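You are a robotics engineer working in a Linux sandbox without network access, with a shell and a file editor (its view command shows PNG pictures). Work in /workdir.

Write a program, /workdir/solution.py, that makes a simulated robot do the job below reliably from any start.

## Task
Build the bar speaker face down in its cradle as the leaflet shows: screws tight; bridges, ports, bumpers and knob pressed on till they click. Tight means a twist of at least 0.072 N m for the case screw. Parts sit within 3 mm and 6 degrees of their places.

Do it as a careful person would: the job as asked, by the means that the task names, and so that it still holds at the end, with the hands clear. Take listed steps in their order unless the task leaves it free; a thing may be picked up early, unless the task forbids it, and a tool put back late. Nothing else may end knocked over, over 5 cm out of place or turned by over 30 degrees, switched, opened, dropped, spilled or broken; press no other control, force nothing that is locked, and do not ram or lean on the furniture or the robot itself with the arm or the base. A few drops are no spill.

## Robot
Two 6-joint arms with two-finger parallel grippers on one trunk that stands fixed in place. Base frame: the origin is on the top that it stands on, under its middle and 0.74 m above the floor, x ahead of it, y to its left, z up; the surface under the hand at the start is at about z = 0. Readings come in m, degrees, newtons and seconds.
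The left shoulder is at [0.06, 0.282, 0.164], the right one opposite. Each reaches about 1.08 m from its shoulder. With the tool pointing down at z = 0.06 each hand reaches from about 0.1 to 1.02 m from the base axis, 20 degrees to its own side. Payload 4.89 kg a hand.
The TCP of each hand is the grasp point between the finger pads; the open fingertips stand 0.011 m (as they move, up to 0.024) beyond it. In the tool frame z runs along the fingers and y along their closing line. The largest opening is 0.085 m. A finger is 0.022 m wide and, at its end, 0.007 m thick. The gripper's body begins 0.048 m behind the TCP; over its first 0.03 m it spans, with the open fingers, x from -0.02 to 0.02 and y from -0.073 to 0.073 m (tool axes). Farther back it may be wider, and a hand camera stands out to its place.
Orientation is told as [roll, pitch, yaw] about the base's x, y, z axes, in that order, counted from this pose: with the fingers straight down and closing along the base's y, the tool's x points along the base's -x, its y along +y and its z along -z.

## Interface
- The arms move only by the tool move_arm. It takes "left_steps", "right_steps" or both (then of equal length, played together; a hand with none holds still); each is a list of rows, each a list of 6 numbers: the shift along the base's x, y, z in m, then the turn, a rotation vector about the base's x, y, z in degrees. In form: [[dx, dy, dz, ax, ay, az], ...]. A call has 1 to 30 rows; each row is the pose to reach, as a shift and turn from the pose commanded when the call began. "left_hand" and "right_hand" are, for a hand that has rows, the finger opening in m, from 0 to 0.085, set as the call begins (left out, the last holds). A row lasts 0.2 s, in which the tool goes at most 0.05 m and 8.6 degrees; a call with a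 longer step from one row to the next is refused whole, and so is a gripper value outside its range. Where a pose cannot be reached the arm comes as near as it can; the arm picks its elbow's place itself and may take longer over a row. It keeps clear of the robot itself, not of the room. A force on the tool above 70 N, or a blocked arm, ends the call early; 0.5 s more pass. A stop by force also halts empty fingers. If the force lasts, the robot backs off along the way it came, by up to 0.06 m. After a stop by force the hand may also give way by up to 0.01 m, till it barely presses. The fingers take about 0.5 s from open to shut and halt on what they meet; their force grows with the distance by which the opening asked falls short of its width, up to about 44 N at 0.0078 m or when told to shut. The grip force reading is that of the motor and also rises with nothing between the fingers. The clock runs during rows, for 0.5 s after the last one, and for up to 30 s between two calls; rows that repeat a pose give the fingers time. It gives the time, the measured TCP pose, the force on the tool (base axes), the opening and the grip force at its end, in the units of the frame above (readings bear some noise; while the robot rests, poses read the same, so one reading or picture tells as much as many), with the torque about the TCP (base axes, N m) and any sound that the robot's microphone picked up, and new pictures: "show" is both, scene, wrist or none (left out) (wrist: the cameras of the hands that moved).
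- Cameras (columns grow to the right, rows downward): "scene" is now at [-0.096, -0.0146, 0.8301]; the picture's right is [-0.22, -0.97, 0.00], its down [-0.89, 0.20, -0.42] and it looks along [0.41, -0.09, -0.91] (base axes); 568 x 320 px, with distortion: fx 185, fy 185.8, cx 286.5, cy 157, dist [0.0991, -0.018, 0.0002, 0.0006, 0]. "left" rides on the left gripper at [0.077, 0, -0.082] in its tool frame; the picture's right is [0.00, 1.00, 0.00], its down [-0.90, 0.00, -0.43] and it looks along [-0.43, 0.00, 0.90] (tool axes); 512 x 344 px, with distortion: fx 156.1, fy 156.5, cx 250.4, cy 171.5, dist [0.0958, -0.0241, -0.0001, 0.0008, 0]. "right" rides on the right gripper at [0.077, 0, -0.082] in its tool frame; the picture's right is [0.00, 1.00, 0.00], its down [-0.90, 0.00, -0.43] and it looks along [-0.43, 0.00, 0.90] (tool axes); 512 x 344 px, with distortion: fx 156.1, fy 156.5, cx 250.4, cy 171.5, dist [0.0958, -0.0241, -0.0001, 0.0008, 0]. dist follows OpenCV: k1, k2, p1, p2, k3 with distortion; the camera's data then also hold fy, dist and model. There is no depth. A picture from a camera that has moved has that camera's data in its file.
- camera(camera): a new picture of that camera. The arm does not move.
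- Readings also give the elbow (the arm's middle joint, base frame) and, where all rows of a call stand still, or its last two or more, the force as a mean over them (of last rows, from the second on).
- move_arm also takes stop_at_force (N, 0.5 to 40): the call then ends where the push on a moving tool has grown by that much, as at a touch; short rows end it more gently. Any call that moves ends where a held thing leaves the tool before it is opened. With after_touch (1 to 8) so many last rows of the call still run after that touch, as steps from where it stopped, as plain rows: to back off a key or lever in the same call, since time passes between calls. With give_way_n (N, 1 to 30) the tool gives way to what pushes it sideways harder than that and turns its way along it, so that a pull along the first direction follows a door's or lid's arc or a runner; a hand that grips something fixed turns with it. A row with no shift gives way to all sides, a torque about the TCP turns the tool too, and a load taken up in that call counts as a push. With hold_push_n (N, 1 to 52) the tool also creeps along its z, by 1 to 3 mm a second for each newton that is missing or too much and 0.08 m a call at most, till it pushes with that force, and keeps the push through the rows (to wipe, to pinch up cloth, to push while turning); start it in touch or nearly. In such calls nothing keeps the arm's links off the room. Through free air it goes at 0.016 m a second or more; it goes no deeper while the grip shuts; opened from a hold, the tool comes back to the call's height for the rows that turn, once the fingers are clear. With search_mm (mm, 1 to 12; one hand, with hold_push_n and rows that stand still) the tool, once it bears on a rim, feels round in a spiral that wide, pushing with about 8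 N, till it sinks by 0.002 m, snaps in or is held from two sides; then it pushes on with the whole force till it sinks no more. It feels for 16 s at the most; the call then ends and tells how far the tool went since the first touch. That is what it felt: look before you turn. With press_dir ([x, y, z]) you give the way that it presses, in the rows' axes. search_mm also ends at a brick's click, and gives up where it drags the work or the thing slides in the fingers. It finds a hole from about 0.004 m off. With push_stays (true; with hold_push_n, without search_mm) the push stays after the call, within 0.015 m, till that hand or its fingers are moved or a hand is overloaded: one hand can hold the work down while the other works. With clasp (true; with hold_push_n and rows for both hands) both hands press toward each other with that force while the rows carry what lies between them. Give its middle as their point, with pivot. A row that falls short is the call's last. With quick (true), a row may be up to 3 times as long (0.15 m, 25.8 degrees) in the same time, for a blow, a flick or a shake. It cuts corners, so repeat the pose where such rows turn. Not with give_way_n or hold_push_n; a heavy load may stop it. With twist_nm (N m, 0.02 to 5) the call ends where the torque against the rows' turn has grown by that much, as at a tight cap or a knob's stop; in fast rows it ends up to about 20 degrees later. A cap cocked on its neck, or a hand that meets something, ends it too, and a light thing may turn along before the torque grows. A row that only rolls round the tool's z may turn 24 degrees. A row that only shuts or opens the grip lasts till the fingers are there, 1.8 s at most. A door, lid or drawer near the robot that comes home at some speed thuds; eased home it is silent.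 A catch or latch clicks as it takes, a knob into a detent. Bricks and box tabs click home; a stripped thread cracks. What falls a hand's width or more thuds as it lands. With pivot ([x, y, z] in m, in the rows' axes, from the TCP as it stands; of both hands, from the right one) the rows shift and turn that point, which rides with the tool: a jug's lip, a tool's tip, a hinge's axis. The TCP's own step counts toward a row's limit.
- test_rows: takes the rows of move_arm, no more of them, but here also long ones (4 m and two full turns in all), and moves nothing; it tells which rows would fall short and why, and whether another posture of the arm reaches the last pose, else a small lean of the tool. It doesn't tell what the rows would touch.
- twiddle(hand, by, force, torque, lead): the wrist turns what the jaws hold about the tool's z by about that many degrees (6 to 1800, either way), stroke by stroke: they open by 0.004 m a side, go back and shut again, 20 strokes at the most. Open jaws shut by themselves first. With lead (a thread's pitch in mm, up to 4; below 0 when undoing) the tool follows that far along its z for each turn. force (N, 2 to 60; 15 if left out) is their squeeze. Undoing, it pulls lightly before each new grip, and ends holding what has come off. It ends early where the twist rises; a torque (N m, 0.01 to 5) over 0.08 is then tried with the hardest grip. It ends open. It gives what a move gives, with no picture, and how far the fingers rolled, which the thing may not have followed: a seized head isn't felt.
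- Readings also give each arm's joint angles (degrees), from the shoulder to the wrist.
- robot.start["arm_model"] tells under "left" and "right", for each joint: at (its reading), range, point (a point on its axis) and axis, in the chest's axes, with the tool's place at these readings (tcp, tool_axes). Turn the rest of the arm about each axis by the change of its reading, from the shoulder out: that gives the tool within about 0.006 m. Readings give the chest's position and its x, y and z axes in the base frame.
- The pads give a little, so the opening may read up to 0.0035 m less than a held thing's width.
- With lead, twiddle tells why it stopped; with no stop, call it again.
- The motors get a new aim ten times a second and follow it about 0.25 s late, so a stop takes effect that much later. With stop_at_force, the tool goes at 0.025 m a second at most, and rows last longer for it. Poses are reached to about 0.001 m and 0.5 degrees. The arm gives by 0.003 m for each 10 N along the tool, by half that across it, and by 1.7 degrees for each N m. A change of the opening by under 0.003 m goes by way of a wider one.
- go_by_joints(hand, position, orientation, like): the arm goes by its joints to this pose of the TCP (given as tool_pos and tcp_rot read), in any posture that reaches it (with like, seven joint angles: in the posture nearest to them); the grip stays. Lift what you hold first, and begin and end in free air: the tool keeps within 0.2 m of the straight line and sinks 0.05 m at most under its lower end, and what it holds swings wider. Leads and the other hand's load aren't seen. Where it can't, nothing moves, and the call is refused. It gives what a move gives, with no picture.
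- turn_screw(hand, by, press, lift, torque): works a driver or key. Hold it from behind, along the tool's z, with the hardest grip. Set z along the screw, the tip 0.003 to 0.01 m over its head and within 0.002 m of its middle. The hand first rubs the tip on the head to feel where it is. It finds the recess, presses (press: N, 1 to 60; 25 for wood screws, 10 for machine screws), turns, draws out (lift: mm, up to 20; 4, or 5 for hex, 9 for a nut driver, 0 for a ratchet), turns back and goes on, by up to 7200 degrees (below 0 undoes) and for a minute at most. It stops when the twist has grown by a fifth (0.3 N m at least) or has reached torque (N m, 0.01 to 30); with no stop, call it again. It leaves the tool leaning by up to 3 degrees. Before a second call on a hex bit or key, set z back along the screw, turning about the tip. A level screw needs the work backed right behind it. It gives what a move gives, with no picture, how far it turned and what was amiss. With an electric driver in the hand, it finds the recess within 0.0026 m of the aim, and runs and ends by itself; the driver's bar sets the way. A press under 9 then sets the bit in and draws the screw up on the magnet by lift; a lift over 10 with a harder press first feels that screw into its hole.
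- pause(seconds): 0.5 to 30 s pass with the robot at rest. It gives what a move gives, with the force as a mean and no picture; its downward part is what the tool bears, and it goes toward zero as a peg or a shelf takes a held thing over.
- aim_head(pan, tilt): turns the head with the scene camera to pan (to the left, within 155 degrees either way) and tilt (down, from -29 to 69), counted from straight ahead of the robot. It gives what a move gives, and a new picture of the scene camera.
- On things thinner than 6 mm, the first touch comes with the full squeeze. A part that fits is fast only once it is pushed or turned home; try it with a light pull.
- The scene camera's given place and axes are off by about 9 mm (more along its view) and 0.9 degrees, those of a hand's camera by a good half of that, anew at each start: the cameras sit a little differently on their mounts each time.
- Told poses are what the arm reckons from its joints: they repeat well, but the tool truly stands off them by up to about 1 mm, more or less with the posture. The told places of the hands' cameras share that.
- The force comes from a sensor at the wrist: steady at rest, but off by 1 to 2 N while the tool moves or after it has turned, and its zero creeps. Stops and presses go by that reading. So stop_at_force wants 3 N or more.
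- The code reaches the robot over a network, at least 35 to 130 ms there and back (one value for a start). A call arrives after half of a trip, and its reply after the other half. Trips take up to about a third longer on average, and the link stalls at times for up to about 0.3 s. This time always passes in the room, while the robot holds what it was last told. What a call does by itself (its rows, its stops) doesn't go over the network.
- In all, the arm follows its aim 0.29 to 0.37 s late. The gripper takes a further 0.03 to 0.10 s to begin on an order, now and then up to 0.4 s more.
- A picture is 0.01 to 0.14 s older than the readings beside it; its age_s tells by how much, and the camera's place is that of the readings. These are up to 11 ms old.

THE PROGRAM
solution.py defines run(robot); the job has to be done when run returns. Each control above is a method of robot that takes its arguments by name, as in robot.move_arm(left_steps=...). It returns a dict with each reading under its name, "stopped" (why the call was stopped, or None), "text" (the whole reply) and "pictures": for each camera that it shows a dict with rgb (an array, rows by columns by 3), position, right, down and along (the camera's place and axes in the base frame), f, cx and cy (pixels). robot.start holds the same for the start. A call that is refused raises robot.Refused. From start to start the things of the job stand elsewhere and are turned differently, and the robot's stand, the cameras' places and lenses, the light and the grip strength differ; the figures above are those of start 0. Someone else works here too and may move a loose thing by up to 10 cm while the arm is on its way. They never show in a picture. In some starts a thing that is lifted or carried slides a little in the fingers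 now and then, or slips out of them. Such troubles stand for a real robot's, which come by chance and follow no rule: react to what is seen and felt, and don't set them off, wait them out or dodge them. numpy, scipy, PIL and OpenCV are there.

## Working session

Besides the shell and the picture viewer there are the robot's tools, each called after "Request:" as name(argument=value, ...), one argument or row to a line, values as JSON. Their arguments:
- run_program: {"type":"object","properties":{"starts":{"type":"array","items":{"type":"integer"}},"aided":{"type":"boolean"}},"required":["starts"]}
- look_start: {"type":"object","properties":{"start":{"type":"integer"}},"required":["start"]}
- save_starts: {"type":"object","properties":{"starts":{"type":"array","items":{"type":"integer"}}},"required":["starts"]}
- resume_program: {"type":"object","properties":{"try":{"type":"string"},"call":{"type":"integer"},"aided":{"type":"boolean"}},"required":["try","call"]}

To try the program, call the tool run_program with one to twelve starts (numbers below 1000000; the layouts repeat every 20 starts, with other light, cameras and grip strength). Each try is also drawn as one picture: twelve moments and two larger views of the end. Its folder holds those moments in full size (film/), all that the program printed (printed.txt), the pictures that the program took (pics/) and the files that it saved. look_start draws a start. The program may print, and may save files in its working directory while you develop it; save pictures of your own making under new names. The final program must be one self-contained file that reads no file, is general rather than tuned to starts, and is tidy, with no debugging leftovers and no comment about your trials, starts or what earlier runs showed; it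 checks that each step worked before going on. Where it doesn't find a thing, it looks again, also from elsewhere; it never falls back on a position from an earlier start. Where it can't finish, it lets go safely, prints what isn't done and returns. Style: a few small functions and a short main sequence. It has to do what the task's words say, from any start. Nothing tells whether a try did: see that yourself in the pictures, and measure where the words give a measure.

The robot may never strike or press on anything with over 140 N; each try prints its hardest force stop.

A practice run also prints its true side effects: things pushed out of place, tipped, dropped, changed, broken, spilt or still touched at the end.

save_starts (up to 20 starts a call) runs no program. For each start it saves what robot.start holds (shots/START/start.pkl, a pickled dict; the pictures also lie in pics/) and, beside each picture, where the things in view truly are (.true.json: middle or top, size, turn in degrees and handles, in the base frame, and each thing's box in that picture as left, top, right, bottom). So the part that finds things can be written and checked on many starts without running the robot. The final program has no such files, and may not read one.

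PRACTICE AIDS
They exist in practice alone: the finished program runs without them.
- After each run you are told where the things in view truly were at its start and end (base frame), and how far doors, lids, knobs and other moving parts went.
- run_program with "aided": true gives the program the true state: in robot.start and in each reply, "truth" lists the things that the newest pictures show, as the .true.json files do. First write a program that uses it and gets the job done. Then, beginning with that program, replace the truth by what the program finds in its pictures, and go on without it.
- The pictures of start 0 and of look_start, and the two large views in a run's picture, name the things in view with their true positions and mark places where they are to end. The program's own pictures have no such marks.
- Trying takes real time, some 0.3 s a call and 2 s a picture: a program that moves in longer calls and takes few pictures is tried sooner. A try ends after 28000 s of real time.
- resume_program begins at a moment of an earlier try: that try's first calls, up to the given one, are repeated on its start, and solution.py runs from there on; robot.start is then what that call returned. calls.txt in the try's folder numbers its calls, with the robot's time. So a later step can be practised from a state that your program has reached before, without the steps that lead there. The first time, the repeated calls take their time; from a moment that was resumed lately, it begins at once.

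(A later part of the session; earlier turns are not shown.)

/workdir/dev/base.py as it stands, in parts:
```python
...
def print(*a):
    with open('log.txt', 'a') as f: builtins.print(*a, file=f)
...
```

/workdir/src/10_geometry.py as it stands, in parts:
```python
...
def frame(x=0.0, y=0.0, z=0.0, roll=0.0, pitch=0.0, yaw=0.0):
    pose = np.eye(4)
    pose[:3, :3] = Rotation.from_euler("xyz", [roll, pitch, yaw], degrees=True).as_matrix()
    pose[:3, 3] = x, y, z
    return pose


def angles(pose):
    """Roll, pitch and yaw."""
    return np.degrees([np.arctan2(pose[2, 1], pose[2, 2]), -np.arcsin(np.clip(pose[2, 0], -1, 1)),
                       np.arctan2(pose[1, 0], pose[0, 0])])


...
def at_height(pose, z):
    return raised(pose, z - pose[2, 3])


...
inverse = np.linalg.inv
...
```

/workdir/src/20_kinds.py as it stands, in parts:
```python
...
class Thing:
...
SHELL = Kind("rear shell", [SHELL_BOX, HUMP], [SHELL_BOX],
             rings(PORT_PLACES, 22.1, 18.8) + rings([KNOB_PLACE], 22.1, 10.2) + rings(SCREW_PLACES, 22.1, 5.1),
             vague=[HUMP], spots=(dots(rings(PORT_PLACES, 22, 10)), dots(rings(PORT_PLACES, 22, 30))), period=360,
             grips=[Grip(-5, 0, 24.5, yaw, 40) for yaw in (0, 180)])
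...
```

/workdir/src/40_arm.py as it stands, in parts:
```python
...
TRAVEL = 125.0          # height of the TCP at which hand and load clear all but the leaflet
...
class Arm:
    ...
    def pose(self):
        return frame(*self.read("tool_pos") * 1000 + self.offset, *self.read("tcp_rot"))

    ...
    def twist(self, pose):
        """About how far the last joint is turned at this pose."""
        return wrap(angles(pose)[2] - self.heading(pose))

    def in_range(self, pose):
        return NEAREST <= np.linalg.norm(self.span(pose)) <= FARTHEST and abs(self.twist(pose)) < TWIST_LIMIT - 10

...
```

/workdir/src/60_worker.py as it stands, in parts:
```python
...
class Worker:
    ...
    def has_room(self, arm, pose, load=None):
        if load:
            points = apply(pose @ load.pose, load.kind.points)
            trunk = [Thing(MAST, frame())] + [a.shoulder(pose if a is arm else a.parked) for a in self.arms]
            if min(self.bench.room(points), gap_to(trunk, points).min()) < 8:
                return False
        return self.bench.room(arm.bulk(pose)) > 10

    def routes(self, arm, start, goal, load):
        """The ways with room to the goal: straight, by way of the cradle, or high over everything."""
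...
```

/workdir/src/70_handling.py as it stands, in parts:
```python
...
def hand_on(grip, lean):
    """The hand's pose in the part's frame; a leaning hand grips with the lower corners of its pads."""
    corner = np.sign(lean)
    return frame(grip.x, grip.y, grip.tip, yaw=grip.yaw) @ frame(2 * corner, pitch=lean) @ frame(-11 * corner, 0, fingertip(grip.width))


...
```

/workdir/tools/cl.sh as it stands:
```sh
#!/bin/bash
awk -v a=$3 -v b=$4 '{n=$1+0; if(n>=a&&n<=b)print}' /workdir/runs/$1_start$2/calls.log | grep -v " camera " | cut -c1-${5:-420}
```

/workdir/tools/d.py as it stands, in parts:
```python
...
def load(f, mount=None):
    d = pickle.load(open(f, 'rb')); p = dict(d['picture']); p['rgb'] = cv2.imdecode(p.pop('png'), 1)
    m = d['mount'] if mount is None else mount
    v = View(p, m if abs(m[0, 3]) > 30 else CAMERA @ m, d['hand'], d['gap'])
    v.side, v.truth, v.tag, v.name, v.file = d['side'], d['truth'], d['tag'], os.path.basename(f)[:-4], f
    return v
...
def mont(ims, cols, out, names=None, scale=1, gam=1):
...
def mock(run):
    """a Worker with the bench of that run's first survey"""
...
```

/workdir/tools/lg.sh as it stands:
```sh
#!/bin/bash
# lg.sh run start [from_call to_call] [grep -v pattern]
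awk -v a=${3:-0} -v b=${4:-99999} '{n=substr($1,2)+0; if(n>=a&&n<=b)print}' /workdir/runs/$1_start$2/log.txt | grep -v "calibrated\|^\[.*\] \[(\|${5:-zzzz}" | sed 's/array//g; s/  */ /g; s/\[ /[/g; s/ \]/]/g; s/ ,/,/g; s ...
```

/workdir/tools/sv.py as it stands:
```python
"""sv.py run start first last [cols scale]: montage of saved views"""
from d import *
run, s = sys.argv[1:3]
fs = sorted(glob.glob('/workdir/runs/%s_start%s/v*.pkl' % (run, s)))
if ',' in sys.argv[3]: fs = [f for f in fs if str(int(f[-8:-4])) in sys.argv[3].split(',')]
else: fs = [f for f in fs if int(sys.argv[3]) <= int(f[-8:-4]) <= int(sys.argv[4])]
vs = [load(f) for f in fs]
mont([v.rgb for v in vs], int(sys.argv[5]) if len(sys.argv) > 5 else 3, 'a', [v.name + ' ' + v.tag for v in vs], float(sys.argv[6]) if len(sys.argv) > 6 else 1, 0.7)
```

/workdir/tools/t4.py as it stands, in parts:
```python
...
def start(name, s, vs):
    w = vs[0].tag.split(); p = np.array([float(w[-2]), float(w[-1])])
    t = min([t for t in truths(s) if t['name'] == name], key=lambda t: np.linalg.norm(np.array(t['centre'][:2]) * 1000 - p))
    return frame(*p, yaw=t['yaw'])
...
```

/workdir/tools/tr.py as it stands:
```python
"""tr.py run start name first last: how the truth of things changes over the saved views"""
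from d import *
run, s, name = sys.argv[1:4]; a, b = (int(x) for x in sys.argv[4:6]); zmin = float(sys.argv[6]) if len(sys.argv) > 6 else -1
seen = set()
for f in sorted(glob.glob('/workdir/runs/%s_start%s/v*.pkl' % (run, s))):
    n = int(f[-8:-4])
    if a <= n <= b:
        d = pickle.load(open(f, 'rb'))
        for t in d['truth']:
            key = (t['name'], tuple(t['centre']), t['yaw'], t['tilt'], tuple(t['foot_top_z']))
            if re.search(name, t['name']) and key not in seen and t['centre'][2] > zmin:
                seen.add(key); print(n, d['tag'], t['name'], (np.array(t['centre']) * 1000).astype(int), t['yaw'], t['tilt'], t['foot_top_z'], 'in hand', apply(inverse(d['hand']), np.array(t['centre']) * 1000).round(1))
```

View /workdir/start0/pics/000_scene.png

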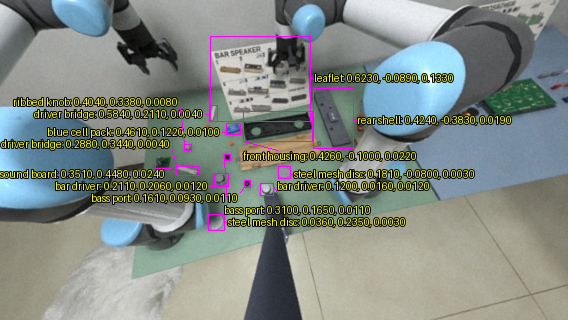

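```bash
cd /workdir && tools/lg.sh 012 2 0 9999 "seen\|gripped\|in hand\|at seat" | head -90
```

```text
[100 137s] ===== front housing 0
[102 144s] hold front housing [382.05 -149.67] left cost 4.7 [0. -0. -96.68]
[115 161s] touch True [-0.17 -0.41 0.6] [-0.1 -0.2 0.7] 0
[117 162s] press [0.03 -0.91 0.6] [-1.8 -1.2 8.4] 0
[120 166s] placed [0.24] 0.7 56
[120 166s] ===== mesh disc 0
[120 166s] TROUBLE the mesh disc is out of reach
[121 167s] ===== mesh disc 1
[121 167s] TROUBLE the mesh disc is out of reach
[122 168s] ===== mesh disc 2
[122 168s] TROUBLE the mesh disc is out of reach
[123 169s] ===== driver 0
[125 173s] hold driver [237.91 211.64] left cost 1.9 [0. -0. -26.16]
[136 185s] host [-0.85 -1.03 -0.22] 0.89 36 [238.12 -130.78] [0. -0.1 -90.2]
[138 190s] touch True [-0.45 0.74 -4.5] [0.3 -0.1 0.2] 0
[140 192s] press [-0.25 0.34 -4.6] [-1.9 1.9 7.8] 0
[143 195s] placed [-5.71] 0.74 85
[143 195s] ===== bridge 0
[145 198s] hold bridge [475.7 161.41] left cost 3.9 [0. -0. -70.08]
[154 204s] TROUBLE the bridge is not where it was
[155 206s] ===== bridge 1
[157 208s] hold bridge [543.96 170.9] left cost 4.2 [0. -0. -67.88]
[168 220s] host [0.56 -0.69 0.13] 1.0 15 [238.68 -131.48] [-0.3 0.2 -90.3]
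[170 225s] touch True [0.14 0.57 0.8] [-0.3 -0.7 -0.4] 1
[172 226s] press [0.14 0.57 0.8] [-1.8 5.3 10.5] 1
[175 229s] placed [0.13] 1.0 98
[178 235s] top [0.44 -0.15 0.1] [-0.7 -0.1 1.5] 1
[179 236s] press 12 [0.44 -0.15 0.] [-2.4 2. 11.8] 1
[180 238s] press 18 [0.44 -0.15 0.] [-3.3 3.8 16.8] 1
[181 239s] press 25 [0.44 -0.15 -0.1] [-4.6 5.5 25.] 1
[182 241s] press 35 [0.44 -0.15 -0.1] [-6.5 8. 35.3] 1
[183 242s] press 50 [0.44 -0.25 -0.2] [-8.7 11.1 48.8] 1
[185 245s] top [0.34 -0.25 0.] [0.5 -0.1 1.3] 1
[188 247s] ===== mesh disc 0
[188 247s] TROUBLE the mesh disc is out of reach
[189 248s] ===== mesh disc 1
[189 248s] TROUBLE the mesh disc is out of reach
[190 249s] ===== mesh disc 2
[190 249s] TROUBLE the mesh disc is out of reach
[191 250s] ===== driver 0
[193 253s] hold driver [84.88 -121.62] left cost 3.7 [0. -0. -68.14]
[204 264s] host [0.2 0.33 0.01] 1.0 45 [238.88 -131.14] [-0.1 0.4 -89.8]
[206 269s] touch True [0.28 -0.41 -4.8] [0.2 0.1 0.1] 1
[208 271s] press [0.28 -0.41 -4.8] [-1.1 2.7 8.8] 1
[211 274s] placed [-4.38] 0.84 85
[211 274s] ===== bridge 0
[211 274s] TROUBLE the bridge is out of reach
[212 275s] ===== bridge 1
[212 275s] TROUBLE the bridge is out of reach
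[213 276s] ===== bridge 2
[213 276s] TROUBLE the bridge is out of reach
[214 277s] ===== sound board 0
[216 281s] hold sound board [338.75 259.15] left cost 2.3 [0. -0. -5.69]
[227 294s] host [-0.25 -0.11 0.06] 0.96 33 [238.63 -131.25] [0.2 0.1 90.1]
[229 298s] touch True [0.08 0.12 1.] [0.2 -0.5 -0.6] 1
[231 300s] press [0.28 -0.08 0.9] [-1.3 2.4 9.1] 1
[234 303s] placed [1.24] 0.87 70
[234 303s] ===== cell pack 0
[236 309s] hold cell pack [341.2 149.32] left cost 3.4 [0. -0. -95.24]
[247 321s] host [0.01 0.04 0.01] 0.96 24 [238.65 -131.21] [0.1 -0.2 -90.3]
[249 326s] touch True [0.35 -0.3 1.2] [-0.3 0.1 0.3] 1
[251 328s] press [0.55 -0.5 1.] [-1.5 2. 9.6] 1
[254 331s] placed [2.08] 0.89 35
[254 331s] ===== rear shell 0
[260 345s] hold rear shell [381.59 -445.15] right cost 2.5 [0. -0. -0.31]
```

```bash
cd /workdir && tools/lg.sh 012 0 0 260 | tail -48
```

```text
[157 225s] placed [3.73] 0.29 45
[157 225s] ===== driver 0
[159 228s] hold driver [120.39 15.64] right cost 24.8 [0. -18. 60.04]
[160 228s] seen driver [0.61 -0.5 0.] sup 0.18 87
[167 230s] TROUBLE the driver is not where it was
[168 232s] ===== driver 1
[170 234s] hold driver [211.56 205.39] right cost 4.3 [0. -0. 64.24]
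[171 234s] seen driver [-3.77 1.36 0.] sup 0.34 96
[177 239s] TROUBLE the driver is not where it was
[178 240s] ===== driver 2
[178 240s] survey for driver right
[187 245s] TROUBLE the right arm stopped: stopped in row 7 (right hand): the arm was blocked (upper arm on something outside); the commanded pose is now the measured one
[188 246s] ===== bridge 0
[190 248s] TROUBLE the right arm stopped: stopped in row 4 (right hand): the force on the tool passed its limit at 79 N (the readings are from after the stop); the commanded pose is now the measured one
[191 250s] ===== bridge 1
[193 251s] TROUBLE the right arm stopped: stopped in row 4 (right hand): the force on the tool passed its limit at 103 N (the readings are from after the stop); the commanded pose is now the measured one
[194 252s] ===== bridge 2
[200 266s] hold bridge [583.94 211.11] left cost 3.9 [0. -0. -16.52]
[201 266s] seen bridge [0.32 -0.24 0.2] sup 1.00 98
[203 267s] seen bridge [0.17 0.25 -0.08] sup 1.00 98
[207 274s] gripped 16.0 [0.5 -0.66 0.] [0.3 -0.3 -0.01]
[208 274s] in hand ([0.39 0.27 -0.35 0.36 0.27] 0.78 59)
[211 278s] at seat 16.0 ([0.19 0.28 -0.77 -0.34 0.27] 0.72 61)
[211 278s] host [0.36 -0.05 -1.14] 0.2 25 [289.93 -78.71] [-0.1 -0.1 -89.9]
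[213 284s] touch False [0.37 0.38 -7.2] [0.1 -0.7 0.1] 0
[215 285s] press [-0.03 0.48 -20.8] [-0.6 -0.5 0.1] 0
[218 288s] placed [-0.83] 0.25 87
[221 293s] top [-0.44 0.08 -5.1] [-0.5 0.4 0.] 0
[222 295s] press 12 [-0.44 0.08 -21.5] [-0.5 -0.1 0.2] 0
[223 296s] press 18 [-0.44 -0.12 -33.4] [-6.1 5.7 28.4] 0
[224 298s] press 25 [-0.34 -0.12 -33.4] [-4.8 4.6 22.8] 0
[225 300s] press 35 [-0.34 -0.12 -33.5] [-6.9 6.8 34.1] 0
[226 301s] press 50 [-0.34 -0.12 -33.5] [-10. 9.9 50.3] 0
[228 303s] top [0.26 -0.12 -5.1] [-0.1 -0.2 0.5] 0
[231 306s] ===== mesh disc 0
[233 309s] hold mesh disc [182.14 -80.28] left cost 3.6 [0. -0. -43.66]
[234 309s] seen mesh disc [-0. -0.16 -0.] sup 0.79 48
[236 310s] seen mesh disc [0.01 -0.06 -0.01] sup 0.98 48
[240 318s] gripped 55.2 [-0.48 -0.53 -0.1] [-0.1 -0. 0.17]
[241 318s] in hand ([0.06 0.26 0.08 -0.17 0.] 1.0 33)
[244 322s] at seat 55.2 ([-0.17 0.16 -0.51 2.06 0.02] 0.79 33)
[244 322s] host [-0.35 4.67 1.85] 0.17 51 [289.58 -74.04] [0.1 -0.4 -91.4]
[246 325s] touch True [-0.61 -0.8 21.9] [-0.4 -0.1 1.] 0
[248 327s] press [-0.31 -1.2 21.7] [-1.5 1.7 9.1] 0
[249 344s] search [-0.41 1.4 21.6] [-3. -1.7 8.1] 0
[252 347s] placed [4.73] 0.41 45
[252 347s] ===== driver 0
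[252 347s] survey for driver left
```

```bash
cd /workdir && tools/lg.sh 012 0 118 158; tools/cl.sh 012 0 150 160 330; cd tools; python tr.py 012 0 "mesh|housing" 118 162
```

```text
[118 163s] seen front housing [0.28 -0.19 -0.08] sup 0.90 119
[122 170s] gripped 2.7 [0.34 -0.09 0.] [-0.1 0.3 -0.01]
[123 170s] in hand ([0.23 1.26 -0.98 0.08 0.44] 1.0 52)
[126 173s] at seat 2.7 ([0.21 1.21 -1.33 -0.08 0.2] 0.83 52)
[128 178s] touch True [-0.12 -0.15 0.5] [-0.2 -0.2 0.5] 0
[130 180s] press [-0.12 -0.05 0.4] [-1.3 1.3 8.5] 0
[133 184s] placed [-0.03] 0.88 56
[133 184s] ===== mesh disc 0
[139 203s] hold mesh disc [37.32 235.08] right cost 4.4 [0. -0. 80.68]
[140 203s] seen mesh disc [-0.62 1.08 -0.] sup 0.81 48
[142 204s] seen mesh disc [-0.2 0.06 0.] sup 0.76 48
[146 211s] gripped 54.4 [-0.12 -0.01 0.3] [0.1 0.4 0.12]
[147 211s] in hand ([-0.02 0.13 -0.61 1.98 0.01] 0.82 34)
[150 215s] at seat 54.4 ([-0.16 0.11 0.9 -0.5 -0.] 0.94 32)
[150 215s] host [-1.19 1.55 0.11] 0.94 47 [289.57 -78.66] [-0.1 0.1 89.5]
[152 220s] touch True [0.22 0.59 0.9] [0. 0.5 0.5] 0
[154 222s] press [0.32 0.79 0.8] [-1. -1.5 7.9] 0
[157 225s] placed [3.73] 0.29 45
[157 225s] ===== driver 0
151 217.1 r  touch<install {'steps': 6, 'stop_at_force': 4} [0.2898,0.0329,0.0523]|[-0.1,0.0,90.0]|F[-0.1,0.0,-0.6]|M[0.01,-0.01,0.02]|gap0.0544|G43.3
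152 219.7 r  touch<install {'steps': 13, 'stop_at_force': 4} [0.2897,0.0338,0.0371]|[-0.1,0.0,90.0]|F[0.0,0.5,0.5]|M[-0.05,0.02,-0.03]|gap0.0544|G43.0|stopped in row 10 (right hand): TOUCH
154 221.5 r  press<install {'steps': 4, 'hold_push_n': 10, 'press_dir': [0, 0, -1]} [0.2898,0.034,0.037]|[0.0,-0.4,90.2]|F[-1.0,-1.5,7.9]|mean force: [-1.06,-1.29,8.54]|M[-0.1,0.1,-0.06]|gap0.0544|G41.7
155 223.3 r  grip<let_go {'steps': 2, 'hand': 0.059} [0.2897,0.0339,0.0367]|[0.0,-0.4,90.2]|F[0.3,-0.2,-1.1]|mean force: [0.07,0.12,-0.51]|M[0.0,0.06,-0.01]|gap0.0584|G0.0
156 224.7 r  let_go<install {'steps': 3} [0.2894,0.0334,0.0784]|[0.0,-0.4,90.2]|F[0.1,0.5,-2.3]|M[-0.05,-0.01,-0.02]|gap0.0584|G0.1
158 224.7 r test_rows can_follow<travel {'steps': 11} every row is in reach
159 227.6 r  travel<approach {'steps': 9, 'hand': 0.085} [0.1098,-0.0025,0.1263]|[0.0,-16.4,60.5]|F[3.3,1.8,1.6]|mean force: [2.51,1.3,2.38]|M[-1.02,0.58,0.29]|gap0.0689|G0.1
118 still_there front housing [ 426 -100   22] -91.0 0 [0.0, 0.043] in hand [ -0.3  42.6 -55.5]
118 still_there steel mesh disc [181 -80   3] -77.0 0 [0.0, 0.006] in hand [ -15.1 -202.8  -75. ]
118 still_there steel mesh disc [ 36 235   3] 91.0 0 [0.0, 0.006] in hand [-327.  -354.3  -76.4]
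126 install front housing [290 -79  74] -90.0 0 [0.052, 0.097] in hand [ -1.2  42.9 -11.4]
129 install front housing [290 -79  34] -90.0 0 [0.012, 0.055] in hand [ -1.4  43.  -10.3]
147 pick_up steel mesh disc [ 36 236   3] 91.0 0 [0.0, 0.006] in hand [ -0.    0.4 -19.4]
150 install steel mesh disc [291  31  59] 100.0 0 [0.056, 0.062] in hand [ -0.5  -0.2 -19.2]
153 install steel mesh disc [289  34  18] 101.0 0 [0.015, 0.021] in hand [  0.2   0.7 -19.1]
157 install front housing [290 -78  58] -90.0 8 [0.012, 0.104] in hand [-111.5   -0.2  -19.6]
157 install steel mesh disc [289  36  59] 104.0 8 [0.051, 0.067] in hand [  2.5   0.4 -19.4]
160 still_there front housing [ 59 -94  82] -119.0 22 [0.0, 0.165] in hand [-112.9   -0.8  -12.9]
160 still_there steel mesh disc [113   3 110] 75.0 22 [0.096, 0.125] in hand [  1.5  -0.1 -17.4]
```

```bash
cd /workdir/tools && python sv.py 012 0 150 158 2 1.3; cat ../dev/e3.py
```

```text
def H(x, y, z): return np.array([0.2902 + y / 1000, -0.0795 - x / 1000, 0.012 + z / 1000])
def run(robot):
    b = Bot(robot)
    b.move('left', [0.45, 0.50, 0.3])
    h = 'right'
    b.move(h, [0.4, -0.1, 0.2], rpy(), verbose=True)
    for i in range(3):
        b.last = robot.pause(seconds=0.5); b.tell(h)
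    print('HOUSING')
    a = np.radians(-1.2)
    b.pick(h, [0.4266 - 0.04375, -0.1 - 0.04375 * a, 0.024 + 0.006], 90 - 1.2, 0.025, name='hous')
    b.place(h, H(0, -43.75, 30), 90, 0.02, name='hous', hover=0.025)
    print('MESH')
    z = tip(0.055) + 0.0015
    b.pick(h, [0.181, -0.08, z], 90, 0.067, name='mesh')
    b.place(h, H(112, 0, 2.5 + z * 1000), 90, 0.062, name='mesh', hover=0.02)
    print('DRIVER')
    z = tip(0.033) + 0.0135
    b.pick(h, [0.12, 0.016, z], 90, 0.05, name='driv')
    b.place(h, H(112, 0, 8.5 + z * 1000), 90, 0.045, name='driv', hover=0.02)
```

View /workdir/v/a.png

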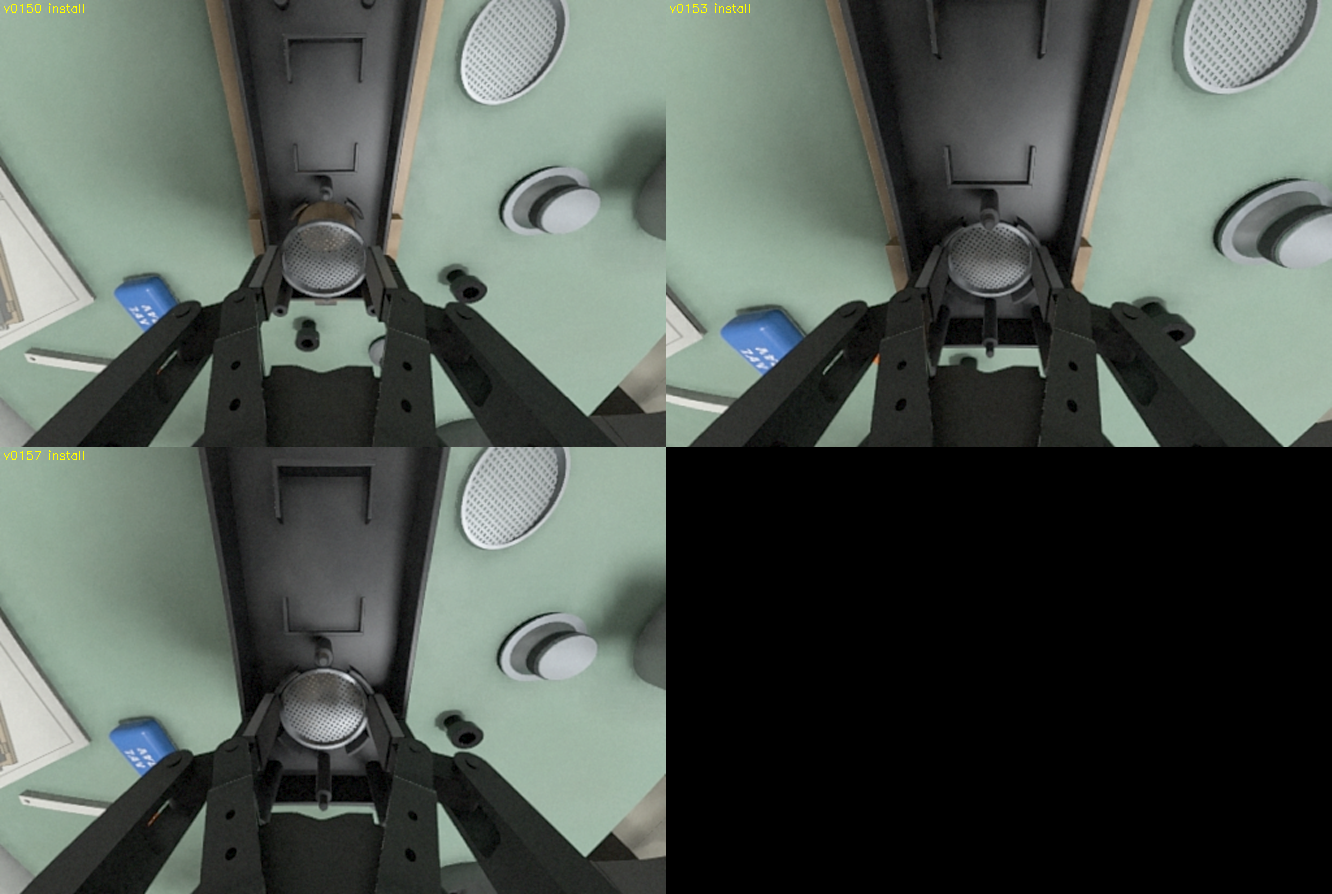

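```bash
cd /workdir/tools && cat > t12.py <<'E'
from d import *
ims=[]
for n in (147,153,157,160):
    v=load('/workdir/runs/012_start0/v%04d.pkl'%n)
    im=v.rgb[130:290,130:370]
    ims.append(im)
mont(ims,2,'a',[147,153,157,160],3,0.5)
E
python t12.py; grep -n -A14 "^MESH" ../runs/00[3-4]_start0/printed.txt | cut -c1-250 | head -40; sed -n '/def place/,/^$/p' ../dev/base.py
```

```text
    def place(s, h, p, yaw, open_, high=0.13, name=None, force=5, hover=0.015, then=None):
        R = rpy(0, 0, yaw)
        s.move(h, [p[0], p[1], high], R)
        s.move(h, [p[0], p[1], p[2] + hover], R, step=0.02, extra=1, verbose=True)
        s.exact(h, [p[0], p[1], p[2] + hover], R, 1, True)
        if name: s.snap(h, name + '_c')
        s.move(h, [p[0], p[1], p[2] - 0.004], R, step=0.002, stop_at_force=force, verbose=True)
        if then: then()
        s.move(h, grip=open_, extra=2, verbose=True)
        s.move(h, s.cmd[h][0] + [0, 0, high - p[2]], step=0.02, extra=1, verbose=True)
        s.cmd[h] = s.pose(h)
        if name:
            s.snap(h, name + '_d')
            print('TRUTH', [(t['name'], t['centre'], t['yaw'], t['tilt'], t['foot_top_z']) for t in s.truth if name[:4] in t['name']])
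```

View /workdir/v/a.png

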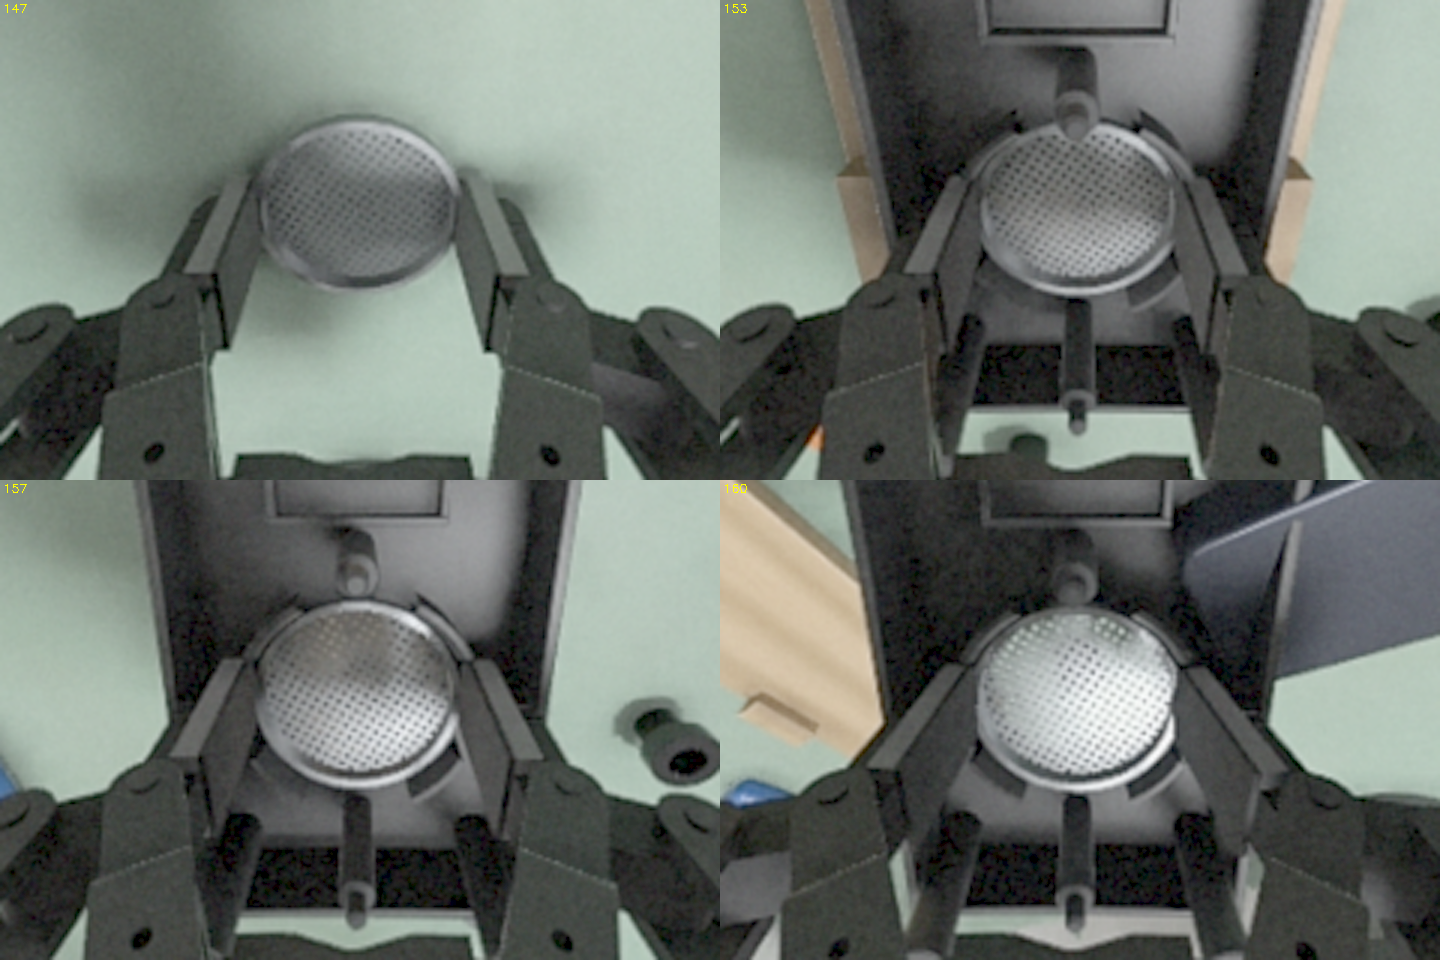

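```bash
cd /workdir && grep -l "left the tool" runs/*/calls.log runs/*/printed.txt 2>/dev/null; grep -h "hold rear shell" runs/01[12]*/log.txt; for s in 2 5 6; do tail -4 runs/012_start$s/calls.log | cut -c1-330; done; cd tools; cat > t13.py <<'E'
from d import *
for s in (2,5,6):
    w = mock('012_start%d' % s)
    pickle.dump([(t.kind.name, t.pose) for t in w.bench.built + w.bench.loose + w.bench.tall] + [('wall', w.bench.wall)], open('/tmp/b%d.pk' % s, 'wb'))
    sh = next(t for t in w.bench.loose if t.kind is SHELL); c = w.bench.built[0].pose
    print(s, 'cradle', c[:2, 3], angles(c)[2], 'shell', sh.pose[:2, 3], angles(sh.pose)[2], 'leaflet', w.bench.tall[0].pose[:2, 3], angles(w.bench.tall[0].pose)[2], w.bench.wall)
    for arm in w.arms:
        for g in SHELL.grips:
            hand = hand_on(g, 0); load = Thing(SHELL, inverse(hand)); p = sh.pose @ hand
            if not arm.in_range(p): continue
            for yaw in (0, 180):
                goal = c @ frame(z=35 + 42, yaw=yaw) @ hand
                print(arm.side, g.yaw, yaw, 'twist', arm.twist(p).round(), arm.twist(goal).round(), arm.in_range(goal), w.has_room(arm, at_height(p, TRAVEL), load), w.has_room(arm, goal, load), len(list(w.routes(arm, p, goal, load))))
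E
python t13.py
```

```text
runs/011_start0/calls.log
runs/011_start3/calls.log
runs/011_start4/calls.log
runs/012_start0/calls.log
runs/005_start0/printed.txt
runs/006_start20/printed.txt
runs/011_start3/printed.txt
[177 240s] hold rear shell [ 370.63 -370.04] left cost 6.3 [ 0.   -0.   -0.04] rank 0
[127 188s] hold rear shell [ 381.54 -445.22] right cost 12.5 [ 0.   -0.   -0.26] rank 0
[134 195s] hold rear shell [ 402.1  -257.81] left cost 5.6 [ 0.   -0.    0.48] rank 0
[177 258s] hold rear shell [ 472.23 -305.12] left cost 6.1 [ 0.   -0.   -0.29] rank 0
[126 181s] hold rear shell [ 342.95 -431.82] right cost 12.1 [ 0.   -0.   -4.78] rank 0
[137 194s] hold rear shell [ 340.65 -430.06] right cost 2.1 [ 0.   -0.   -4.89] rank 0
[148 207s] hold rear shell [ 346.14 -428.76] right cost 2.2 [ 0.   -0.   -4.86] rank 0
[510 697s] hold rear shell [ 424.78 -386.6 ] right cost 2.6 [ 0.   -0.    1.42]
[155 210s] hold rear shell [ 370.28 -370.45] left cost 6.3 [ 0.   -0.   -0.02]
[260 345s] hold rear shell [ 381.59 -445.15] right cost 2.5 [ 0.   -0.   -0.31]
[154 209s] hold rear shell [ 472.17 -305.35] left cost 6.1 [ 0.   -0.   -0.31]
[306 398s] hold rear shell [ 342.83 -432.02] right cost 2.1 [ 0.   -0.   -4.78]
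[153 216s] hold rear shell [ 369.68 -169.59] left cost 5.0 [ 0.   -0.    0.06]
265 350.4 r  touch<pick_up {'steps': 9, 'stop_at_force': 4} [0.3874,-0.4456,0.0529]|[-0.1,0.0,-0.2]|F[-0.3,0.4,0.5]|M[-0.07,-0.04,-0.01]|gap0.0541|G0.0
266 351.5 r  touch<pick_up {'steps': 2, 'stop_at_force': 4} [0.387,-0.4453,0.0475]|[-0.1,0.0,-0.2]|F[0.6,0.1,-0.3]|M[-0.01,0.08,0.01]|gap0.0541|G0.0
267 352.8 r  grip<pick_up {'steps': 2, 'hand': 0.031} [0.387,-0.4452,0.0477]|[-0.1,0.0,-0.2]|F[0.6,0.0,1.2]|mean force: [0.55,0.11,0.31]|M[0.09,0.18,-0.09]|gap0.04|G33.6
268 352.8 r camera look<pick_up  taken
161 216.6 l  grip<pick_up {'steps': 2, 'hand': 0.031} [0.4679,-0.3049,0.0475]|[-0.1,0.1,-0.6]|F[-0.2,0.5,-0.3]|mean force: [-0.01,0.23,0.2]|M[-0.07,-0.11,0.01]|gap0.04|G22.2
162 216.6 l camera look<pick_up  taken
163 216.6 l test_rows can_follow<travel {'steps': 25} left hand would fall short: row 7 (row 7: joint 3 at its end (1 is at the shoulder); short by 0.018 m and 0.0 degrees; another posture of the arm reaches the last pose)
164 216.6 l test_rows can_follow<travel {'steps': 27} left hand would fall short: row 4 (row 4: joint 3 at its end (1 is at the shoulder); short by 0.018 m and 0.0 degrees; another posture of the arm reaches the last pose)
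311 402.9 r  touch<pick_up {'steps': 9, 'stop_at_force': 4} [0.3384,-0.4322,0.0536]|[0.3,-0.1,-4.9]|F[0.5,0.1,0.8]|M[-0.01,0.08,0.02]|gap0.0541|G0.1
312 404.3 r  touch<pick_up {'steps': 3, 'stop_at_force': 4} [0.3389,-0.4312,0.0479]|[-0.1,0.5,-4.9]|F[-0.3,0.0,-0.2]|M[-0.01,-0.05,0.01]|gap0.0541|G0.1
313 405.6 r  grip<pick_up {'steps': 2, 'hand': 0.031} [0.3387,-0.4311,0.0481]|[-0.1,0.4,-4.6]|F[-0.9,0.3,1.2]|mean force: [-0.1,0.13,1.1]|M[-0.24,-0.46,-0.05]|gap0.04|G24.6
314 405.6 r camera look<pick_up  taken
2 cradle [ 238.94 -129.68] -89.99039430973455 shell [ 381.59 -445.15] 179.6915790849899 leaflet [ 570.31 -140.25] -92.86959654425208 692.0
right 0 0 twist -152.0 -126.0 True True True 0
right 0 180 twist -152.0 56.0 True True True 0
right 180 0 twist 28.0 54.0 True True True 0
right 180 180 twist 28.0 -124.0 True True True 1
5 cradle [289.85 -30.04] -89.9766293576822 shell [ 472.17 -305.35] -0.3108597231245718 leaflet [631.13 -29.72] -89.97044719942225 740.0
right 0 0 twist 2.0 -133.0 True True True 2
right 0 180 twist 2.0 48.0 True True True 2
left 0 0 twist 51.0 -43.0 True True True 2
left 0 180 twist 51.0 138.0 True True True 2
left 180 0 twist -129.0 137.0 True True True 2
left 180 180 twist -129.0 -42.0 True True True 2
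6 cradle [ 239.01 -129.83] -89.95014978245223 shell [ 342.83 -432.02] -4.780548008020014 leaflet [ 580.87 -132.71] -90.52915874872788 692.0
right 0 0 twist 26.0 -126.0 True True True 0
right 0 180 twist 26.0 56.0 True True True 1
right 180 0 twist -154.0 54.0 True True True 0
right 180 180 twist -154.0 -124.0 True True True 1
```

```bash
cd /workdir/tools && ls ../shots | head -30 | tr '\n' ' '; ls ../runs/012_start2 | grep -v pkl; ls ../runs/012_start2/film; python - <<'E'
from d import *
import json
for s in range(20):
    th = {}
    for f in glob.glob('/workdir/shots/%d/**/*.true.json' % s, recursive=True):
        j = json.load(open(f))
        for t in (j if isinstance(j, list) else j.get('things', [])):
            th[(t['name'], tuple(t['centre']))] = t
    print(s, ' | '.join('%s %d,%d %d' % (k[0].split()[-1], k[1][0]*1000, k[1][1]*1000, t['yaw']) for k, t in sorted(th.items()) if re.search('housing|shell|leaflet|cradle|screwdr|block', k[0]) and abs(k[1][1]) < .7))
E
```

```text
0 1 10 11 12 13 14 15 16 17 18 19 2 3 4 5 6 7 8 9 calls.log
calls.txt
film
film.png
log.txt
pics
printed.txt
solution.py
00_0s.png
01_21s.png
02_48s.png
03_67s.png
04_87s.png
05_119s.png
06_144s.png
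07_178s.png
08_214s.png
09_253s.png
10_312s.png
11_353s.png
0 housing 426,-100 -91 | leaflet 623,-89 -88 | shell 424,-383 0
1 housing 447,-67 -90 | shell 370,-370 0
2 screwdriver 343,-552 13 | housing 383,-150 -97 | leaflet 570,-141 -93 | shell 382,-446 180
3 screwdriver 461,-379 -25 | housing 434,-21 94 | leaflet 629,20 -90 | shell 403,-258 0
4 housing 422,13 -90 | shell 460,-244 -177
5 housing 439,-38 -90 | leaflet 629,-30 -90 | shell 472,-305 0
6 housing 416,-144 -89 | shell 343,-433 -5
7 housing 450,78 -84 | shell 370,-170 0
8 housing 440,126 -90 | shell 370,-192 1
9 housing 435,107 -101 | shell 364,-230 1
10 housing 418,13 -92 | leaflet 617,26 -90 | shell 413,-285 3
11 housing 448,8 -91 | leaflet 629,20 -90 | shell 318,-284 1
12 housing 420,124 -92 | leaflet 601,113 -90 | shell 403,-165 1
13 housing 440,-30 -90 | shell 439,-326 4
14 housing 422,150 -89 | shell 399,-193 0
15 housing 447,-5 -89 | leaflet 613,-47 -92 | shell 370,-320 0
16 housing 444,4 -88 | leaflet 615,23 -90 | shell 399,-275 -1
17 housing 443,29 -92 | shell 399,-277 -2
18 housing 436,-88 -91 | leaflet 618,-52 -88 | shell 369,-374 7
19 housing 427,61 -88 | shell 371,-296 0
```

View /workdir/runs/012_start2/film/11_353s.png

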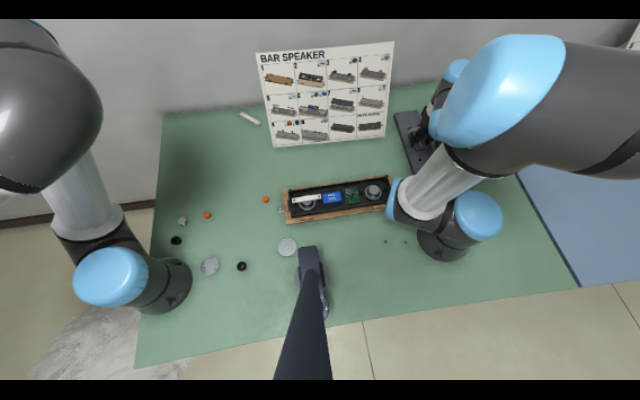

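```bash
cd /workdir/tools && python - <<'E'
from d import *
st = pickle.load(open('/workdir/shots/0/start.pkl','rb'))
m = st['arm_model']['right']
for j in (m['joints'] if 'joints' in m else m): print(j)
print({k: v for k, v in m.items() if k != 'joints'})
E
grep -B3 -A1 "left the tool" ../runs/011_start3/calls.log | cut -c1-300; grep -B3 -A1 "left the tool" ../runs/005_start0/printed.txt ../runs/006_start20/printed.txt | cut -c28-260
```

```text
at
range
point
axis
slides
tcp
tool_axes
{'at': [13.54, 5.62, 0.0, 99.02, 104.8, 90.04, 13.63], 'range': [[-170.0, 170.0], [-95.0, 112.0], [0.0, 0.0], [2.0, 164.0], [-66.0, 273.0], [-170.0, 170.0], [-175.0, 175.0]], 'point': [[0.06, -0.42, 0.0], [0.0277, -0.2858, 0.0], [0.0277, -0.2858, 0.0], [0.0988, -0.4035, 0.423], [0.4675, -0.3146, 0.3239], [0.4378, -0.1912, 0.3239], [0.5353, -0.1678, 0.2242]], 'axis': [[0.0, 0.0, 1.0], [-0.2342, 0.9722, 0.0], [0.0, 0.0, 0.0], [-0.2342, 0.9722, 0.0], [0.2342, -0.9722, 0.0], [-0.9722, -0.2342, -0.0028], [0.0029, -0.0001, -1.0]], 'slides': [False, False, False, False, False, False, False], 'tcp': [0.5357, -0.1678, 0.0822], 'tool_axes': [[-1.0, 0.0015, -0.0029], [0.0015, 1.0, -0.0001], [0.0029, -0.0001, -1.0]]}
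184 454.9 l camera look<install  taken
185 457.9 l  touch<install {'steps': 13, 'stop_at_force': 4} [0.2549,0.181,0.0905]|[-0.2,-0.3,-24.9]|F[-0.1,-2.3,-1.0]|M[0.07,-0.04,-0.04]|gap0.0088|G31.6|stopped in row 11 (left hand): TOUCH
186 457.9 l test_rows can_follow<travel {'steps': 9} every row is in reach
187 459.4 l  travel<use {'steps': 10} [0.2807,0.2214,0.1383]|[-0.2,-0.6,-20.7]|F[0.0,-0.5,-0.3]|M[0.04,0.02,0.0]|gap0.0|G25.9|stopped in row 4 (left hand): the held thing left the tool; the commanded pose is now the measured one
txt-MOVE right [ 0.181  -0.08    0.0212] {} err 0.0008
txt-   t: 38.9 | tool_pos: [0.181, -0.0798, 0.022] | tcp_rot: [-0.2, -0.1, 90.0] | wrist_force: [-0.3, 0.7, 2.9] | mean force: [-0.09, 0.26, 2.14] | moment: [-0.11, 0.01, 0.0] | finger_gap: 0.0536 | grasp_force: 43.5
txt-MOVE right [ 0.181 -0.08   0.13 ] {} err 0.0418
txt:   t: 40.7 | tool_pos: [0.1808, -0.0803, 0.0882] | tcp_rot: [-0.3, -0.2, 89.9] | wrist_force: [0.5, 1.0, -0.9] | moment: [-0.09, 0.06, 0.01] | finger_gap: 0.0 | grasp_force: 32.8 | stopped in row 6 (right hand): the held thing le
txt-MOVE right [ 0.2902 -0.1915  0.0557] {} err 0.0021

.txt-   t: 16.2 | tool_pos: [0.1203, 0.0159, 0.0809] | tcp_rot: [0.3, -0.3, 90.2] | wrist_force: [-1.5, 1.9, -0.6] | mean force: [-1.53, 1.47, -0.59] | moment: [-0.14, -0.15, -0.04] | finger_gap: 0.0 | grasp_force: 19.2
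.txt-   t: 21.8 | tool_pos: [0.1203, 0.0159, 0.0808] | tcp_rot: [0.3, -0.3, 90.2] | wrist_force: [-1.8, 2.0, -0.3] | mean force: [-1.73, 1.71, -0.44] | moment: [-0.17, -0.19, -0.03] | finger_gap: 0.0 | grasp_force: 19.3
.txt-MOVE right [0.12  0.016 0.13 ] {} err 0.0489
.txt:   t: 22.5 | tool_pos: [0.1203, 0.0158, 0.0811] | tcp_rot: [0.3, -0.3, 90.2] | wrist_force: [-1.2, 2.1, -0.2] | moment: [-0.16, -0.09, -0.02] | finger_gap: 0.0 | grasp_force: 19.6 | stopped in row 1 (right hand): the held thing 
.txt-MOVE right [ 0.29 -0.19  0.13] {} err 0.0009
```

```bash
cd /workdir && cat runs/012_*/calls.log runs/011_*/calls.log | grep "fall short" | sed 's/.*(rows\? [0-9 ,to-]*: //; s/short by.*degrees//; s/[0-9.]\+ degrees//' | cut -c1-150 | sort | uniq -c | sort -rn | head -20; for s in 1 7; do tools/lg.sh 012 $s 0 9999 "seen\|gripped\|in hand\|at seat\|press\|stroke\|top\|hard\|host\|placed\|touch\|head\|down\|torque\|open" | cut -c1-120; done
```

```text
     67 the arm would meet the other arm;  about the base axes)
     40 the arm would meet the robot's body;  about the base axes)
      9 the arm would meet the other arm; ; no clear posture reaches the last pose from here)
      4 the arm would meet the other arm; ; another posture of the arm reaches the last pose)
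      3 the arm would meet the robot's body; ; another posture of the arm reaches the last pose)
      3 joint 3 at its end (1 is at the shoulder); ; no clear posture reaches the last pose from here)
      3 joint 3 at its end (1 is at the shoulder); ; another posture of the arm reaches the last pose)
      1 joint 3 at its end (1 is at the shoulder);  about the base axes)
[113 152s] ===== front housing 0
[115 160s] hold front housing [447. -67.39] left cost 4.5 [0. -0. -89.6]
[133 182s] ===== sound board 0
[135 185s] hold sound board [368.37 211.31] left cost 2.4 [0. -0. -10.63]
[153 206s] ===== rear shell 0
[155 210s] hold rear shell [370.28 -370.45] left cost 6.3 [0. -0. -0.02]
[173 235s] ===== screw 0
[187 242s] hold screw [317.64 -483.92] left cost 11.0 [0. 32. 60.]
[199 253s] TROUBLE the screw is not where it was
[200 254s] ===== screw 1
[214 260s] hold screw [317.56 -483.21] left cost 11.0 [0. 32. 60.]
[353 503s] ===== bumper 0
[355 506s] hold bumper [333.79 338.01] left cost 1.9 [0. -0. 14.43]
[386 546s] ===== port 0
[432 566s] hold port [231.91 323.83] right cost 26.9 [0. -18. 73.52]
[446 586s] set aside [424.14 -228.2 0.19]
[448 588s] hold port [424.14 -228.2] right cost 2.8 [0. -0. 15.]
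[479 628s] ===== knob 0
[485 643s] hold knob [536.16 262.56] left cost 3.4 [0. -0. -4.46]
[111 154s] ===== front housing 0
[113 162s] hold front housing [449.99 77.53] left cost 3.9 [0. -0. -83.62]
[131 184s] ===== sound board 0
[133 190s] hold sound board [505.39 527.74] left cost 3.5 [0. -0. 67.07]
[151 212s] ===== rear shell 0
[153 216s] hold rear shell [369.68 -169.59] left cost 5.0 [0. -0. 0.06]
[171 240s] ===== screw 0
[173 244s] hold screw [341.64 -399.9] left cost 7.6 [0. -18. -60.]
[316 484s] ===== bumper 0
[324 507s] hold bumper [208.54 510.27] left cost 25.9 [0. 32. 84.5]
[332 516s] TROUBLE the bumper was missed
[333 517s] ===== bumper 1
[336 524s] hold bumper [208.11 510.77] left cost 25.9 [0. 32. 84.5]
[344 533s] TROUBLE the bumper was missed
[345 534s] ===== bumper 2
[348 541s] hold bumper [208.08 510.57] left cost 25.8 [0. 32. 84.5]
[356 550s] TROUBLE the bumper was missed
[357 552s] ===== port 0
[359 557s] hold port [555.25 387.04] left cost 3.8 [0. -0. -33.21]
[390 598s] ===== knob 0
[392 602s] hold knob [557.67 455.8] left cost 3.4 [0. -0. 26.7]
```

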